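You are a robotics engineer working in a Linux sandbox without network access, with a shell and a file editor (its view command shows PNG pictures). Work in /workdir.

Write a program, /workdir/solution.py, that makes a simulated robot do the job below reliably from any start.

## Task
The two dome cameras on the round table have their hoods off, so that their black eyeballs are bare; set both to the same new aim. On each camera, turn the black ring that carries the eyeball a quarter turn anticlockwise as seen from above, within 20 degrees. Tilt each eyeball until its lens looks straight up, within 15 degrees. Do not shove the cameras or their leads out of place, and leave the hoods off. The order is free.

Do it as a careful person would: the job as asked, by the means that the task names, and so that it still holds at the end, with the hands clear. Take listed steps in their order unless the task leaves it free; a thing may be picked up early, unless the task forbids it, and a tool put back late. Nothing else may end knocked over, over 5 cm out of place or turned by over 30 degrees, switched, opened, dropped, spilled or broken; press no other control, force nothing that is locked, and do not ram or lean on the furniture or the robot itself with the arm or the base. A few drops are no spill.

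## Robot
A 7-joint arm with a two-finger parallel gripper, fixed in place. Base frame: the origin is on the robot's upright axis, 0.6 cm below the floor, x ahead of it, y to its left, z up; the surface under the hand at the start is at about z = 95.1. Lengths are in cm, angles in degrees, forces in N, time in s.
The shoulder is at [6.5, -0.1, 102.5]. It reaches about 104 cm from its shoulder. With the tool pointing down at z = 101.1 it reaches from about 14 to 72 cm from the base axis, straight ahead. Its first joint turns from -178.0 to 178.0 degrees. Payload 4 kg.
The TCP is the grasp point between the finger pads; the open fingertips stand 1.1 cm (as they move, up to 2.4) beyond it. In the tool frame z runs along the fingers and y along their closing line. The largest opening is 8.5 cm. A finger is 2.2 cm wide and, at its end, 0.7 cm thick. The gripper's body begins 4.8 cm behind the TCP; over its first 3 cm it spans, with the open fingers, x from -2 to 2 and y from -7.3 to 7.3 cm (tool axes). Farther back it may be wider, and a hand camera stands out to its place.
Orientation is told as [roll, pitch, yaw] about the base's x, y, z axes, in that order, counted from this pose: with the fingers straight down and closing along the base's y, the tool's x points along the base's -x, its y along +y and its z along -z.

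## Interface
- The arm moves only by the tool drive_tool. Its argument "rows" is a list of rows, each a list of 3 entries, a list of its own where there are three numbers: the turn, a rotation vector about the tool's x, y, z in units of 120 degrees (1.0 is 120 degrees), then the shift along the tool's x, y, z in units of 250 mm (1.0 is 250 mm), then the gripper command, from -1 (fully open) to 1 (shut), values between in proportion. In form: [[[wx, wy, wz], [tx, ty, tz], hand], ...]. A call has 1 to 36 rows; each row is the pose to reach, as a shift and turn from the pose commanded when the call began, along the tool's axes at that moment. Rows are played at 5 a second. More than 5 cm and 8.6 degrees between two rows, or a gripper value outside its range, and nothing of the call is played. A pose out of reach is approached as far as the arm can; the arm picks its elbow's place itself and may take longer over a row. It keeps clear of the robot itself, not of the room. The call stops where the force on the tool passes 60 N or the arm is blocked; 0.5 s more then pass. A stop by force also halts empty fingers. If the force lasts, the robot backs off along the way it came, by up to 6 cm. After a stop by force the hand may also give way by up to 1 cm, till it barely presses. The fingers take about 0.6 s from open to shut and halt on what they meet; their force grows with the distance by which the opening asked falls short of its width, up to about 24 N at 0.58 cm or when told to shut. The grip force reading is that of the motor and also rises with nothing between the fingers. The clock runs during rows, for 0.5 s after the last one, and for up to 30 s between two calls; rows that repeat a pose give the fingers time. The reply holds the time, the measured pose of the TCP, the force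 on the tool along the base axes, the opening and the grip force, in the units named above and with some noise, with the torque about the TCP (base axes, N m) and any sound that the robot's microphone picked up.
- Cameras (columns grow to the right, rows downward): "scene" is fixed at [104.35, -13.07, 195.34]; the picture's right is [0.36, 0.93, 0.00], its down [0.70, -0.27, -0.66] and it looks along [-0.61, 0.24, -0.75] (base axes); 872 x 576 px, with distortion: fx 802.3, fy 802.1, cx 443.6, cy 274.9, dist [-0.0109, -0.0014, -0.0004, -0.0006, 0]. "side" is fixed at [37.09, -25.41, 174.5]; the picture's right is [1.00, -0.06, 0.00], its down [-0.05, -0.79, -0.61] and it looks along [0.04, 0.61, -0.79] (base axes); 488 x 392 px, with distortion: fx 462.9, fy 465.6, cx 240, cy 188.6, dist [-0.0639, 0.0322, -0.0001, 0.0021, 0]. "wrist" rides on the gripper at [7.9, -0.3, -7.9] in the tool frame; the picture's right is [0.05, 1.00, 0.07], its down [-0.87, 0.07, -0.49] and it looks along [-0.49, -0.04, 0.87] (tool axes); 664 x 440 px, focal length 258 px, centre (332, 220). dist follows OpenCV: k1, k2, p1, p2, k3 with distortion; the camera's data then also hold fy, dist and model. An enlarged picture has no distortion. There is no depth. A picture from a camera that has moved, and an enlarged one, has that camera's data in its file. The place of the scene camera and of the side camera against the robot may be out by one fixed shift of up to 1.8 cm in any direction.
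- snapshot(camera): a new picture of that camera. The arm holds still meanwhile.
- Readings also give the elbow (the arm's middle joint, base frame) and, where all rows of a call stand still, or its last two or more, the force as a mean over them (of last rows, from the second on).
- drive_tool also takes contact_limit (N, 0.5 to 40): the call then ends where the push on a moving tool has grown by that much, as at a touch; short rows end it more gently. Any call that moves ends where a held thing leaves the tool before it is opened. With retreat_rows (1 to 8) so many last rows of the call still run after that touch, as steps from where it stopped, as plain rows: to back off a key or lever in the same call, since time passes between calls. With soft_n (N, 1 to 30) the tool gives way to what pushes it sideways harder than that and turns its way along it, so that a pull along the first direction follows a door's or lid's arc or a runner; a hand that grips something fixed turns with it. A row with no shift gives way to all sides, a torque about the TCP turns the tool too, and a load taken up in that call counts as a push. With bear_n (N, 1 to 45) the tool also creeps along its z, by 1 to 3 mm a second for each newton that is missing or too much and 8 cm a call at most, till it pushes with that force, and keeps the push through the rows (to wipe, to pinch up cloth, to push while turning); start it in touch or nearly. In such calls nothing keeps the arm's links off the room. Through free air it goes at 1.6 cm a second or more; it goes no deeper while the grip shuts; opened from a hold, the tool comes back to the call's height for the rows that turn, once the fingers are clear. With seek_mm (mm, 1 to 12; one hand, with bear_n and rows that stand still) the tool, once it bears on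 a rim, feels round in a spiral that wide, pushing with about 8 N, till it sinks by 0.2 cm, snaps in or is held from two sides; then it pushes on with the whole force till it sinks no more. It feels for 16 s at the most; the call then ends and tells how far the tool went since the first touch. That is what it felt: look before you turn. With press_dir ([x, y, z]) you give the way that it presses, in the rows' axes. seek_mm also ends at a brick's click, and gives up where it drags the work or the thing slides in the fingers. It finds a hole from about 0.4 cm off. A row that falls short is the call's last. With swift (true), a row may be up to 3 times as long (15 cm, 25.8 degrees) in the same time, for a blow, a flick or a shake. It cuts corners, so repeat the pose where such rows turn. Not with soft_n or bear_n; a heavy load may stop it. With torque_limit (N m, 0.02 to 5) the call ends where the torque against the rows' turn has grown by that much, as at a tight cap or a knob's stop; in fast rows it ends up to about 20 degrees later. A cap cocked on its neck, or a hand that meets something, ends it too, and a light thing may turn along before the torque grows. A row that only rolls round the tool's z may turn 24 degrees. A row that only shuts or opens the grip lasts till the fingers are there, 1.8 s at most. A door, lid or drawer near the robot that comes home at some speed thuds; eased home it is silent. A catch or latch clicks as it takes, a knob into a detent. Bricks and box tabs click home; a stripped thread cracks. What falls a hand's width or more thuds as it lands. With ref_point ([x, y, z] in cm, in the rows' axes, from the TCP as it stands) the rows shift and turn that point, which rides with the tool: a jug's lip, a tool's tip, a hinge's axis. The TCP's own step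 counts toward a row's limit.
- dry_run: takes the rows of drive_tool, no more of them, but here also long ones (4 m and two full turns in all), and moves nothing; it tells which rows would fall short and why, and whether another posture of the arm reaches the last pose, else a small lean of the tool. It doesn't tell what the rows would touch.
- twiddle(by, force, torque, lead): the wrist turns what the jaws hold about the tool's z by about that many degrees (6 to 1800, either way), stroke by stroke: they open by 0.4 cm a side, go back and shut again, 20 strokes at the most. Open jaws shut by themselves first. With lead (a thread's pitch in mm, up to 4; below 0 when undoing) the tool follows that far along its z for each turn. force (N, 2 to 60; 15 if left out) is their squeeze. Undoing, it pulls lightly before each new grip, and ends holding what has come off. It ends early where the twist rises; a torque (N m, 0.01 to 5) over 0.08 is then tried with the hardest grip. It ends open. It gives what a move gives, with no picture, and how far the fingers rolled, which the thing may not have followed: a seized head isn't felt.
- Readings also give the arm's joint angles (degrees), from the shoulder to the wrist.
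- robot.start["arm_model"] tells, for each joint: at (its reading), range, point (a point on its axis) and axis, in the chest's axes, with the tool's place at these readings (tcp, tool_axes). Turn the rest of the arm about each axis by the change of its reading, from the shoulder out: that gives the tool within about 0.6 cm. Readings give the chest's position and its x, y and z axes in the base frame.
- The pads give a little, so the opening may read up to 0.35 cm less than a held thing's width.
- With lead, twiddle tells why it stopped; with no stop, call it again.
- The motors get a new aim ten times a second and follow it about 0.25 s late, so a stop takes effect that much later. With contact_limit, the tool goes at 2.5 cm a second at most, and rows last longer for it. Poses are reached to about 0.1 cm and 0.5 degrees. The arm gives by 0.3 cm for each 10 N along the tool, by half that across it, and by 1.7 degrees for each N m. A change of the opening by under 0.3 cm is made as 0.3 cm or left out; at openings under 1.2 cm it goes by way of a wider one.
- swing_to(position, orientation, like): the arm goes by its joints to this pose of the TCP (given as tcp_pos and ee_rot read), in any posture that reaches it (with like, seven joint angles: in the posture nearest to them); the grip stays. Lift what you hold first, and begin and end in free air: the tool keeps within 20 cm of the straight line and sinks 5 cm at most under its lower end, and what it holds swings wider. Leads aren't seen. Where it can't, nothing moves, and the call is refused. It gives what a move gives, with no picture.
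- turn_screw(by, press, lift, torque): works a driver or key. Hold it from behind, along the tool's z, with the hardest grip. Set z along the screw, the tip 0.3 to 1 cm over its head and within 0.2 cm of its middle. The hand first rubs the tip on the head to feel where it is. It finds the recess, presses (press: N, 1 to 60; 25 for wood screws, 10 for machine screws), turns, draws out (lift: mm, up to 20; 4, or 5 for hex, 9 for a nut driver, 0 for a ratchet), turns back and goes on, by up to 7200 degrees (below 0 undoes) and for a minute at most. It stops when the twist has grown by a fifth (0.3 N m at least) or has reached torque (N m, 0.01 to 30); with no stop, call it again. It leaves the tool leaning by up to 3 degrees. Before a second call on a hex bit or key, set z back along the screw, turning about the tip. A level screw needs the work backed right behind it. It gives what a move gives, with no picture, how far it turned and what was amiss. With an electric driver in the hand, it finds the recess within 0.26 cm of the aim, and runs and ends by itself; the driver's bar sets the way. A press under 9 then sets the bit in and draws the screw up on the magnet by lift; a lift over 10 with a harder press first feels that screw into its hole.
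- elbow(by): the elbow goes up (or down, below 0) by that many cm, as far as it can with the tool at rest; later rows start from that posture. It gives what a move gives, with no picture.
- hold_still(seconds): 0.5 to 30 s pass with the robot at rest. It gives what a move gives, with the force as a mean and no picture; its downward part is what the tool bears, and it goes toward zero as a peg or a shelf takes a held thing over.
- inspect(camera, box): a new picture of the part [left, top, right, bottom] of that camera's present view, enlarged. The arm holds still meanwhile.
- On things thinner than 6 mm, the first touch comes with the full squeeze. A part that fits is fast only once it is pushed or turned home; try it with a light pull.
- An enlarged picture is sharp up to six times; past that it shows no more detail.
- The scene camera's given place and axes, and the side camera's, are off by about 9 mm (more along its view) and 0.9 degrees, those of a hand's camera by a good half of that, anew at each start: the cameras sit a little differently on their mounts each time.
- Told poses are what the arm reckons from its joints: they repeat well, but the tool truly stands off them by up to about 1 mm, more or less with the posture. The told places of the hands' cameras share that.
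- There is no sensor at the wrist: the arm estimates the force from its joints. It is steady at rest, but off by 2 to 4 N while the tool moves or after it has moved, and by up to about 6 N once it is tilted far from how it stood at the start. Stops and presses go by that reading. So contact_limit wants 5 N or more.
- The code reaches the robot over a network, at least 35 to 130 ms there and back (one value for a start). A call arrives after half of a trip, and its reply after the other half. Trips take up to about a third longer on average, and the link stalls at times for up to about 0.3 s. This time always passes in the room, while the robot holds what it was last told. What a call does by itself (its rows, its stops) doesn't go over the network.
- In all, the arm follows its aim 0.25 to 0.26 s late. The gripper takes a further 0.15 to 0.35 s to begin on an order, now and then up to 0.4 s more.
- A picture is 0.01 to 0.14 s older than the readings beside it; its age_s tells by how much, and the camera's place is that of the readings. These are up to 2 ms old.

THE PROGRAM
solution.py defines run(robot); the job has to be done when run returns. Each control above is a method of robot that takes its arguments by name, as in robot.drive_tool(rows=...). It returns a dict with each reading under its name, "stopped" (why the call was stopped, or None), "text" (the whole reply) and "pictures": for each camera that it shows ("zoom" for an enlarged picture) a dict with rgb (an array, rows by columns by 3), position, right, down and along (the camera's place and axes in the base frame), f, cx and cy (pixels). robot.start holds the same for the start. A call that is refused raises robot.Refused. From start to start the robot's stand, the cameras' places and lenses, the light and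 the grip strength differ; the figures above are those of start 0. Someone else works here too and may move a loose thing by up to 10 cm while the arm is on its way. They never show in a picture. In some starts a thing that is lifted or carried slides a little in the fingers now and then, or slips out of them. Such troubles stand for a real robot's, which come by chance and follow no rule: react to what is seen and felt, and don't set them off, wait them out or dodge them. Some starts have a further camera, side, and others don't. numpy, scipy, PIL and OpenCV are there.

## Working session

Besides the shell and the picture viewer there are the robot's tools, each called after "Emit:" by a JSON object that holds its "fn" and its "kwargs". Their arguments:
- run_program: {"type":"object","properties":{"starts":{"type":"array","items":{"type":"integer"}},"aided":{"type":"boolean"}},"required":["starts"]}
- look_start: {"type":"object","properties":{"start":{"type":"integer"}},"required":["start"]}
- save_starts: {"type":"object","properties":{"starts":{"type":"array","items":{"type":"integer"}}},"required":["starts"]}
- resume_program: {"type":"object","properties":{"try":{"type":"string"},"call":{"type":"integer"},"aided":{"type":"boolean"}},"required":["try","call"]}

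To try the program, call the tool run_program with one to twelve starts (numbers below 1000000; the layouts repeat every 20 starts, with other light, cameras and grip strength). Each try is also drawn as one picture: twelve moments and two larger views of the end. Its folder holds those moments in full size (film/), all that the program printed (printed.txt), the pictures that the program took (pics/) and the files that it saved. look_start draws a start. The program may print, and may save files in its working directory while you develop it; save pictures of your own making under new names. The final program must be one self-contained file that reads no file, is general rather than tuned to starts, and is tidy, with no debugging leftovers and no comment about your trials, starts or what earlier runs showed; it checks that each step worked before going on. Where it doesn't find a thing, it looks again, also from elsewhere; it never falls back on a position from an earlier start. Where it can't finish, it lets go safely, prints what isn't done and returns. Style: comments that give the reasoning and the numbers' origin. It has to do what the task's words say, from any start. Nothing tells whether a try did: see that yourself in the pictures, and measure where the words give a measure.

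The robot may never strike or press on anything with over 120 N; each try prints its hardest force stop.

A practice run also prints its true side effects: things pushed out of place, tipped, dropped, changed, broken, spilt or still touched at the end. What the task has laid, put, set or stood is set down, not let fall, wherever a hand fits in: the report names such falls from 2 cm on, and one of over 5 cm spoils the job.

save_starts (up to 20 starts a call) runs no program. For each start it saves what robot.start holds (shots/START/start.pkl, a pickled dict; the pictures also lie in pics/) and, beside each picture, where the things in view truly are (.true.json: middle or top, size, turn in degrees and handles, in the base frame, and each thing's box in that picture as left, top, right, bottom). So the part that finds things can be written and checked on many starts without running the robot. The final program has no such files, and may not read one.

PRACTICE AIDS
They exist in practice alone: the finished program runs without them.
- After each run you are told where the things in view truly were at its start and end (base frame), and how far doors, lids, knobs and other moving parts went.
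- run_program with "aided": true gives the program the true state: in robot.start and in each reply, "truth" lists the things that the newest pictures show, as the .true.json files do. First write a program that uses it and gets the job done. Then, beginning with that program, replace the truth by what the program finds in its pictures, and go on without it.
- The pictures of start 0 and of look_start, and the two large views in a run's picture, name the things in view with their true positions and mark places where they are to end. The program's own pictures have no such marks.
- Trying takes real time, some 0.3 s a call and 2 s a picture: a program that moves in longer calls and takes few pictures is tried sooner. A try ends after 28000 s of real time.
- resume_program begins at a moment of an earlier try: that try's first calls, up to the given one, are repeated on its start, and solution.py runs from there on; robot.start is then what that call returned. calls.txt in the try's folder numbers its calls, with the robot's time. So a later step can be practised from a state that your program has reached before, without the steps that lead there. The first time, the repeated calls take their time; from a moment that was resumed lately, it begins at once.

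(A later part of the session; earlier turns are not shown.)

View /workdir/runs/021_start32858/film.png

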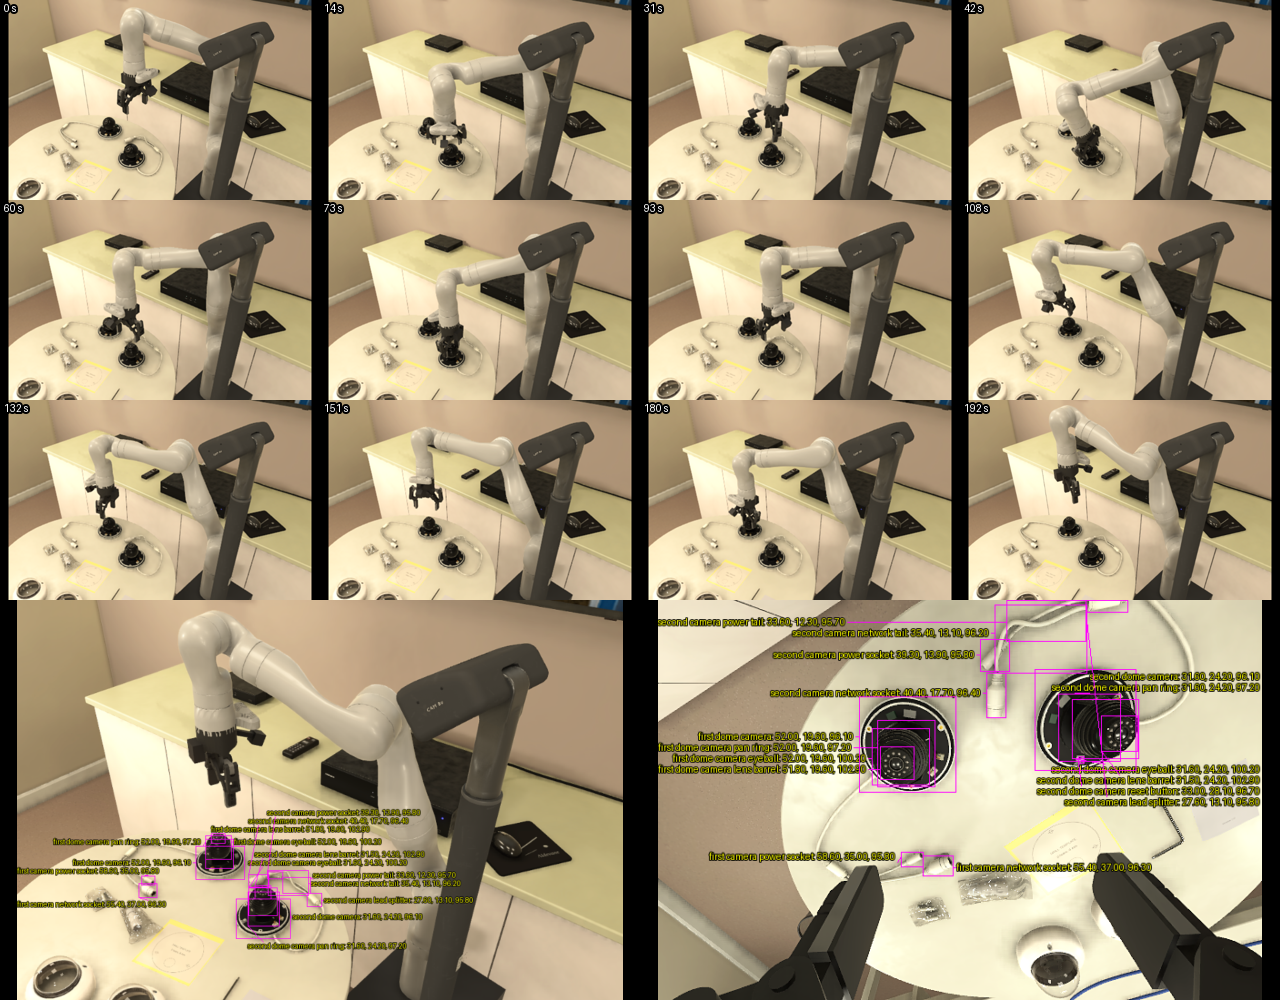

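```bash
cd /workdir && sed -n 380,719p solution.py
```

```text
        sight /= np.linalg.norm(sight, axis=-1, keepdims=True)
        gap = np.linalg.norm(np.cross(sight, self.pivot - picture["position"]), axis=-1)
        return gap > self.scale * BALL_WIDTH / 2 + 0.2

    def find_bosses(self, picture):
        """The azimuth of one of the base's three bosses, and their contrast."""
        angles = np.arange(0.0, 360.0, 0.5)
        middles = self.centre + self.scale * BOSS_CIRCLE * level(angles)
        # A boss is a white collar of about 0.27 cm radius that juts into the dark board.
        inward = level(angles[:, None] + np.linspace(105, 255, 7))
        contrast = (brightness(picture, middles[:, None] + 0.27 * inward)
                    - brightness(picture, middles[:, None] + 0.6 * inward))
        score = np.sort(contrast, axis=1)[:, :4].mean(1).clip(0) * self.in_sight(picture, middles)
        score = score.reshape(3, -1).sum(0)
        return angles[np.argmax(score)], score.max()

    def find_mark(self, picture):
        """The azimuth of the ring's mark, a radial line 2.7 degrees wide, and its contrast."""
        angles = np.arange(0.0, 360.0, 0.5)
        radii = MARK_RADIUS + np.linspace(-0.12, 0.12, 5)[:, None, None]
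        points = self.centre + self.scale * (MARK_HEIGHT * UP + level(angles) * radii)
        values = brightness(picture, points)
        beside = np.max([np.roll(values, shift, 1) for shift in (-14, -8, 8, 14)], axis=0)
        score = (values - beside).min(0) * self.in_sight(picture, points).all(0)
        return angles[np.argmax(score)], score.max()

    def find_lens(self, picture):
        """The lens's direction, at which a circle of twelve spots shows best, and its contrast."""
        tips = plane_grid(80, 1.25).reshape(-1, 3)
        frames = turn(tips[np.linalg.norm(tips, axis=1) < 80])
        to_eye = picture["position"] - self.pivot
        frames = frames[frames[:, :, 2] @ to_eye > 0.45 * np.linalg.norm(to_eye)]

        def circle(radius):
            local = self.scale * (LENS_DISTANCE * UP + radius * level(np.arange(0.0, 360.0, 5.0)))
            return brightness(picture, self.pivot + local @ frames.transpose(0, 2, 1), blur=1.5)

        # A spot differs from the face on all four sides. It is brighter, or darker where a lamp
        # glares in the face; the ribs of the eyeball are lines and differ on two sides only.
        spots = circle(LED_CIRCLE)
        steps = spots - np.array([np.roll(spots, 3, 1), np.roll(spots, -3, 1),
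                                  circle(LED_CIRCLE - 0.26), circle(LED_CIRCLE + 0.26)])
        contrast = np.maximum(steps.min(0), -steps.max(0)).clip(0).reshape(len(frames), 12, 6)
        score = np.sort(contrast, axis=1)[:, :9].mean(1).max(1)  # stray highlights don't count
        return frames[np.argmax(score), :, 2], score.max()


# ---------------------------------------------------------------- looking

def sightings(arm):
    """Rough centres of the dome cameras in view, first from here and then from elsewhere."""
    names = [name for name in ("wrist", "side", "scene") if name in arm.robot.start["pictures"]]
    lookouts = [(azimuth, radius, tip) for radius, tip in ((36, 15), (50, 25))
                for azimuth in (0, 45, -45)]
    for lookout in [None] + lookouts:
        if lookout:
            try:
                rise(arm)
                arm.swing(*lookout)
            except arm.robot.Refused:
                continue
        for name in names:
            for place in dark_discs(arm.robot.snapshot(camera=name)["pictures"][name]):
                rim = find_rim(arm.zoom(name, place, 8), place)  # a hood has no such rim
                if rim:
                    yield rim[0]


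def locate(arm):
    """Rough centres of the two dome cameras, or of as many as can be found."""
    centres = []
    for centre in sightings(arm):
        if all(apart(centre, other) > 2 * RIM_RADIUS for other in centres):
            centres.append(centre)
        if len(centres) == 2:
            break
    return centres


def find_domes(arm):
    """The dome cameras, the nearer one first."""
    domes = [Dome(centre) for centre in locate(arm)]
    for dome in domes:
        dome.others = [other for other in domes if other is not dome]
    return sorted(domes, key=lambda dome: apart(dome.centre, ARM_AXIS))


def find_again(arm, dome):
    """Search for a dome camera that has been moved. The two look alike: assume the least move."""
    centres = np.reshape(locate(arm), (-1, 3))
    moves = [apart(centres, each.centre) ** 2 for each in [dome] + dome.others]
    pairs = dict(zip(*linear_sum_assignment(moves)))
    if 0 not in pairs:
        raise Trouble("lost sight of it")
    dome.centre = np.r_[centres[pairs[0], :2], dome.centre[2]]


def view_pose(arm, dome, side, tip, height):
    """A pose that shows the dome camera from this azimuth, 29 + tip degrees off the vertical.

    The hand camera is mounted 29 degrees (a slope of 0.55) to the fingers. Its view is wide
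    enough to make up for headings that the last joint doesn't reach.
    """
    out = outward(dome.pivot)
    axes = upright(out + np.clip(wrap(side - out), -130, 130))
    eye = (height - arm.eye[2]) * (UP + 0.55 * level(side))
    tipped = ease(dome.pivot) @ lean(side, tip)
    return dome.pivot + tipped @ (eye - axes @ arm.eye), tipped @ axes


def glance(arm, dome):
    """A close-up from where the hand is, and the rim in it (None if it doesn't show)."""
    picture = arm.zoom("wrist", dome.centre + UP, 7.5)
    picture = picture and corrected(picture, dome.fix)
    return picture, find_rim(picture, dome.centre)


def look(arm, dome, side, tip=0.0, height=9.0):
    """Take a close-up from this side, following the dome camera if it has been moved."""
    for _ in range(4):
        arm.go(view_pose(arm, dome, side, tip, height))
        picture, rim = glance(arm, dome)
        if rim is None:
            find_again(arm, dome)
        elif apart(rim[0], dome.centre) > 3:  # more than the unknown height and mount explain
            dome.centre = rim[0]
        else:
            return picture, rim[0], rim[1]
    raise Trouble("no clear view of it")


def survey(arm, dome):
    """Measure the dome camera's place and size, from above and from two opposite sides."""
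    dome.fix = np.zeros(6)  # the fit needs the pictures as they are told
    for _ in range(4):
        out = outward(dome.centre)
        # Near the robot, leaning straight back would bring the wrist over the shoulder.
        above = out + (0 if apart(dome.centre, ARM_AXIS) > 42 else 60), -22, 14
        top, dome.centre, points = look(arm, dome, *above)
        top_pose, first_place = arm.aim, dome.centre
        views = [(top, points)]
        for side in (out + 90, out - 90):
            picture, _, points = look(arm, dome, side, tip=12)
            views.append((picture, points))
        # The fit would take a move between the views for a mounting error: rule that out.
        arm.go(top_pose)
        _, rim = glance(arm, dome)
        if rim is None or apart(rim[0], first_place) > 0.25:
            continue
        centre, radius, fix = fit_rim(views)
        if abs(radius / RIM_RADIUS - 1) < 0.12 and abs(fix).max() < 2.5:
            dome.centre, dome.scale, dome.fix = centre, radius / RIM_RADIUS, fix
            if dome.tilt is None:
                dome.azimuth = azimuth_of(dome.find_lens(corrected(top, fix))[0])
            return
    raise Trouble("its views don't agree")


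def read_angles(arm, dome):
    """Measure place, pan and tilt from the mark's side; try other sides in case of glare."""
    for aside, tip in ((30, -8), (-30, -8), (0, 0), (0, 10), (50, 0), (-50, 0),
                       (110, 0), (-110, 0), (180, 0)):
        picture, dome.centre, _ = look(arm, dome, dome.azimuth + aside, tip)
        boss, boss_contrast = dome.find_bosses(picture)
        mark, mark_contrast = dome.find_mark(picture)
        lens, lens_contrast = dome.find_lens(picture)
        # Contrasts are logs: these ask for ratios of 1.8, 1.5 and 1.2, beyond grain and gloss.
        # The hinge keeps the lens in line with the mark, which checks the one by the other.
        if (boss_contrast > 0.6 and mark_contrast > 0.4 and lens_contrast > 0.2
                and abs(lens @ level(mark + 90)) < 0.12):
            if dome.ring_zero is None:
                dome.ring_zero = mark - boss
            # The bosses repeat every 120 degrees: take the reading nearest to what is expected.
            dome.turned += wrap(mark - boss - dome.ring_zero - dome.turned, 120)
            dome.azimuth = mark
            dome.tilt = np.degrees(np.arctan2(lens @ level(mark), lens[2]))
            dome.checked = True
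            return
    raise Trouble("its ring and lens can't be made out")


# ---------------------------------------------------------------- turning

def pan_strokes(dome):
    """Ways to turn the ring, as (tool axes at the grip, axis, angle).

    The hand leans half as far as the lens does, which keeps the pads off the lens barrel.
    At the edge of the arm's reach it also leans toward the robot.
    """
    angle = PAN_GOAL - dome.turned
    middle = outward(dome.pivot) - angle / 2
    axes = upright(middle + wrap(dome.azimuth + 90 - middle, 180))
    return [(lean(middle, -inward) @ lean(dome.azimuth, dome.tilt / 2) @ axes, UP, angle)
            for inward in (0, 15) if dome.tilt / 2 + inward <= MAX_LEAN]


def tilt_strokes(dome):
    """Ways to raise the lens, in the same form.

    The hand leans with the lens by half of the stroke and ends as far the other way. The
    ways with other leans are for the edge of the arm's reach.
    """
    angle = min(dome.tilt - TILT_GOAL, 2 * MAX_LEAN)
    out = outward(dome.pivot)
    axes = upright(out + wrap(dome.azimuth + 90 - out, 180))
    return [(lean(dome.azimuth, angle / 2 + more) @ lean(dome.azimuth + 90, aside) @ axes,
             level(dome.azimuth + 90), -angle)
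            for aside in (0, 15, -15) for more in (0, 6, -6) if angle / 2 + abs(more) <= MAX_LEAN]


def straightened(pivot, axes):
    return ease(pivot) @ upright(lean_and_heading(axes)[1])


def plan_stroke(arm, dome):
    """The next stroke that is in reach: its job and the tool's axes along it."""
    # Rows can't express a roll of over half a turn, so ask from the middle of the wrist's range.
    arm.go(facing(dome.pivot, ease(dome.pivot) @ upright(outward(dome.pivot)), HOVER))
    for job in dome.to_do():
        for axes, axis, angle in pan_strokes(dome) if job == "pan" else tilt_strokes(dome):
            sweep = [turn(axis, a) @ axes for a in np.linspace(0, angle, int(abs(angle) / 4) + 2)]
            way_in, way_out = [facing(dome.pivot, straightened(dome.pivot, a), HOVER)
                               for a in (sweep[0], sweep[-1])]
            held = [facing(dome.pivot, a, GRIP_BACK) for a in sweep]
            if arm.can_reach(path(arm.aim, way_in, *held, way_out)):
                return job, sweep
    raise Trouble("it is out of reach")


def withdraw(arm, pivot):
    """Open, and lift the fingers off the dome camera with the pivot midway between them."""
    arm.release()
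    axes = straightened(pivot, arm.pose[1])
    distance = max(np.linalg.norm(arm.pose[0] - pivot), GRIP_BACK)
    arm.go(facing(pivot, axes, distance), facing(pivot, axes, HOVER), step=1.5, slack=1.0)
    arm.aim = arm.pose


def grip(arm, dome):
    """Close on the eyeball, and check by the width that it is the eyeball that is held."""
    width = dome.scale * BALL_WIDTH
    arm.set_opening(width + 0.7)
    arm.set_opening(width - 0.9)  # 0.6 cm short gives the full squeeze
    if abs(arm.width - width) > 0.5:
        raise Trouble("the grip is %.1f cm wide, not %.1f" % (arm.width, width))


def lighten_grip(arm, pose, pressed):
    """Bear down with the gentlest grip that doesn't slide, so as not to drag the base round."""
    width = arm.width
    for short in GENTLE_GRIPS:
        arm.set_opening(width + 0.5)
        arm.go(pose)
        arm.set_opening(width - short)
        height = arm.pose[0][2]
        arm.play([pressed] * 6, slack=PRESSED_SLACK)
        if height - arm.pose[0][2] < 0.15:  # pads that hold don't let the hand sink
            return


def make_stroke(arm, dome, job, sweep):
    """Grip, hold down, turn about the pivot and let go. The next look tells what came of it."""
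    pivot = dome.pivot
    entry = straightened(pivot, sweep[0])
    held = [facing(pivot, axes, GRIP_BACK) for axes in sweep]
    pressed = [(position - PRESS[job] * UP, axes) for position, axes in held]
    arm.go(facing(pivot, entry, HOVER))
    _, rim = glance(arm, dome)
    if rim is None or apart(rim[0], dome.centre) > 0.4:
        print("The dome camera is not where it was measured; looking again.")
        return
    dome.checked = False
    try:
        arm.go(facing(pivot, entry, GRIP_BACK), held[0], step=1.0, contact_limit=10)
        grip(arm, dome)
        if job == "pan":
            lighten_grip(arm, held[0], pressed[0])
            # The mark follows the hand, but on its base the ring may go any part of that way.
            # Expecting 0.6 of it keeps every outcome within the 60 degrees that a look resolves.
            dome.azimuth += PAN_GOAL - dome.turned
            dome.turned += 0.6 * (PAN_GOAL - dome.turned)
        # The repeated rows let the arm, which follows late, press before and after it turns.
        arm.play(pressed[:1] * 2 + pressed + pressed[-1:] * 2 + held[-1:], slack=PRESSED_SLACK)
    except Trouble as trouble:
        print("The %s stroke was given up: %s." % (job, trouble))
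    withdraw(arm, pivot)


def reaim(arm, dome):
    survey(arm, dome)
    read_angles(arm, dome)
    for _ in range(MAX_STROKES):
        if not dome.to_do():
            return
        make_stroke(arm, dome, *plan_stroke(arm, dome))
        read_angles(arm, dome)


def rise(arm):
    """Open the hand, lift it clear of the things on the table, then draw it up and back."""
    if arm.width < FULL_OPENING - 0.5:
        arm.release()
    position, axes = arm.aim = arm.pose
    if position[2] < NOMINAL_TABLE + 20:
        axes = straightened(position, axes)
        clear = np.r_[position[:2], max(position[2], NOMINAL_TABLE + 13)]  # they are 8 cm tall
        back = max(apart(position, ARM_AXIS) - 45, 0) * level(outward(position))
        arm.go((clear, axes), (np.r_[position[:2], NOMINAL_TABLE + 25] - back, axes),
               step=2.0, slack=1.0)
        arm.aim = arm.pose


def run(robot):
    arm = Arm(robot)
    domes = []
    try:
        domes = find_domes(arm)
        for dome in domes * 2:  # one that is left unfinished gets a second visit
            if dome.checked and not dome.to_do():
                continue
            try:
                arm.swing(outward(dome.centre))
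                reaim(arm, dome)
            except (Trouble, robot.Refused) as trouble:
                print("Leaving a dome camera: %s." % trouble)
            rise(arm)
    except (Trouble, robot.Refused) as trouble:
        print("The arm can't go on: %s." % trouble)

    if len(domes) < 2:
        print("NOT DONE: only %d of the two dome cameras found." % len(domes))
    for dome in domes:
        name = "dome camera at (%.0f, %.0f)" % tuple(dome.centre[:2])
        if dome.to_do():
            print("NOT DONE: %s of the %s." % (" and ".join(dome.to_do()), name))
        elif not dome.checked:
            print("NOT CHECKED: the aim of the %s." % name)
        else:
            print("Done: %s, ring turned by %.0f degrees, lens %.0f degrees from straight up."
                  % (name, dome.turned, abs(dome.tilt)))
```

```bash
cd /workdir && grep -n "GENTLE_GRIPS" -B3 -A2 solution.py | head -30; grep -n "def set_opening" -A26 solution.py; python3 - <<'E'
import glob,re
for d in sorted(glob.glob('runs/02[01]_start*')):
    L=[l.split() for l in open(d+'/calls.txt') if l.strip()]
    runs=[];n=0
    for l in L:
        if l[3]=='drive_tool': n+=1
        else:
            if n>4: runs.append(n)
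            n=0
    print(d,len(L),runs, [l.strip() for l in open(d+'/printed.txt') if not l.startswith('Done')])
E
```

```text
46-# The arm gives 0.3 cm for 10 N: aiming this much too low presses with up to 27 N and 7 N.
47-PRESS = {"pan": 0.8, "tilt": 0.2}
48-PRESSED_SLACK = 1.3                # how far from its aim the hand may then stand
49:GENTLE_GRIPS = (0.22, 0.3, 0.38)   # openings short of the width: some 20 N, and a little more
50-
51-
--
627-def lighten_grip(arm, pose, pressed):
628-    """Bear down with the gentlest grip that doesn't slide, so as not to drag the base round."""
629-    width = arm.width
630:    for short in GENTLE_GRIPS:
631-        arm.set_opening(width + 0.5)
632-        arm.go(pose)
185:    def set_opening(self, opening):
186-        self.opening = min(opening, FULL_OPENING)
187-        self.note(self.robot.drive_tool(rows=self.rows([self.aim] * 2)))
188-
189-    def release(self):
190-        self.set_opening(FULL_OPENING)
191-        if self.width < FULL_OPENING - 0.5:
192-            raise Trouble("the fingers didn't open")
193-        self.aim = self.pose  # a free hand stands at its aim, whatever a stop has made of that
194-
195-    def swing(self, azimuth, radius=36.0, tip=0.0):
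196-        """Go high over the table, with the elbow up and the last joint at its middle."""
197-        position = ARM_AXIS + radius * level(azimuth) + (NOMINAL_TABLE + 28) * UP
198-        axes = lean(azimuth, -tip) @ upright(azimuth)
199-        angles = Rotation.from_matrix(axes @ TOOL_DOWN).as_euler("xyz", degrees=True)
200-        reply = self.robot.swing_to(position=position.tolist(), orientation=angles.tolist(),
201-                                    like=[float(azimuth), 10, 0, 70, 0, 100, 0])
202-        self.arrive(reply, (position, axes), 0.4)
203-
204-    def wrist_camera(self):
205-        """The hand camera's data at the present pose."""
206-        position, axes = self.pose
207-        return placed(self.robot.start["pictures"]["wrist"], position + axes @ self.eye,
208-                      axes @ self.eye_axes)
209-
210-    def zoom(self, name, centre, radius):
211-        """An enlarged picture of that much room round a point, or None if it is out of view."""
runs/020_start31040 104 [7, 12, 7, 13] []
runs/020_start31141 88 [7, 12, 7, 13] []
runs/020_start31242 98 [7, 13, 7, 13] []
runs/020_start31343 94 [7, 13, 7, 13] []
runs/020_start31444 88 [7, 12, 7, 13] []
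runs/020_start31545 88 [7, 12, 7, 13] []
runs/020_start31646 91 [7, 12, 7, 12] []
runs/020_start31747 108 [7, 20, 7, 21] []
runs/020_start31848 97 [7, 12, 7, 13] []
runs/020_start31949 88 [7, 12, 7, 13] []
runs/021_start32050 89 [7, 13, 7, 13] []
runs/021_start32151 93 [7, 13, 7, 13] []
runs/021_start32252 88 [7, 12, 7, 13] []
runs/021_start32353 92 [7, 12, 7, 13] []
runs/021_start32454 92 [7, 12, 7, 13] []
runs/021_start32555 88 [7, 12, 7, 13] []
runs/021_start32656 95 [7, 12, 7, 13] []
runs/021_start32757 89 [7, 13, 7, 13] []
runs/021_start32858 108 [7, 12, 7, 13] []
runs/021_start32959 88 [7, 12, 7, 13] []
```

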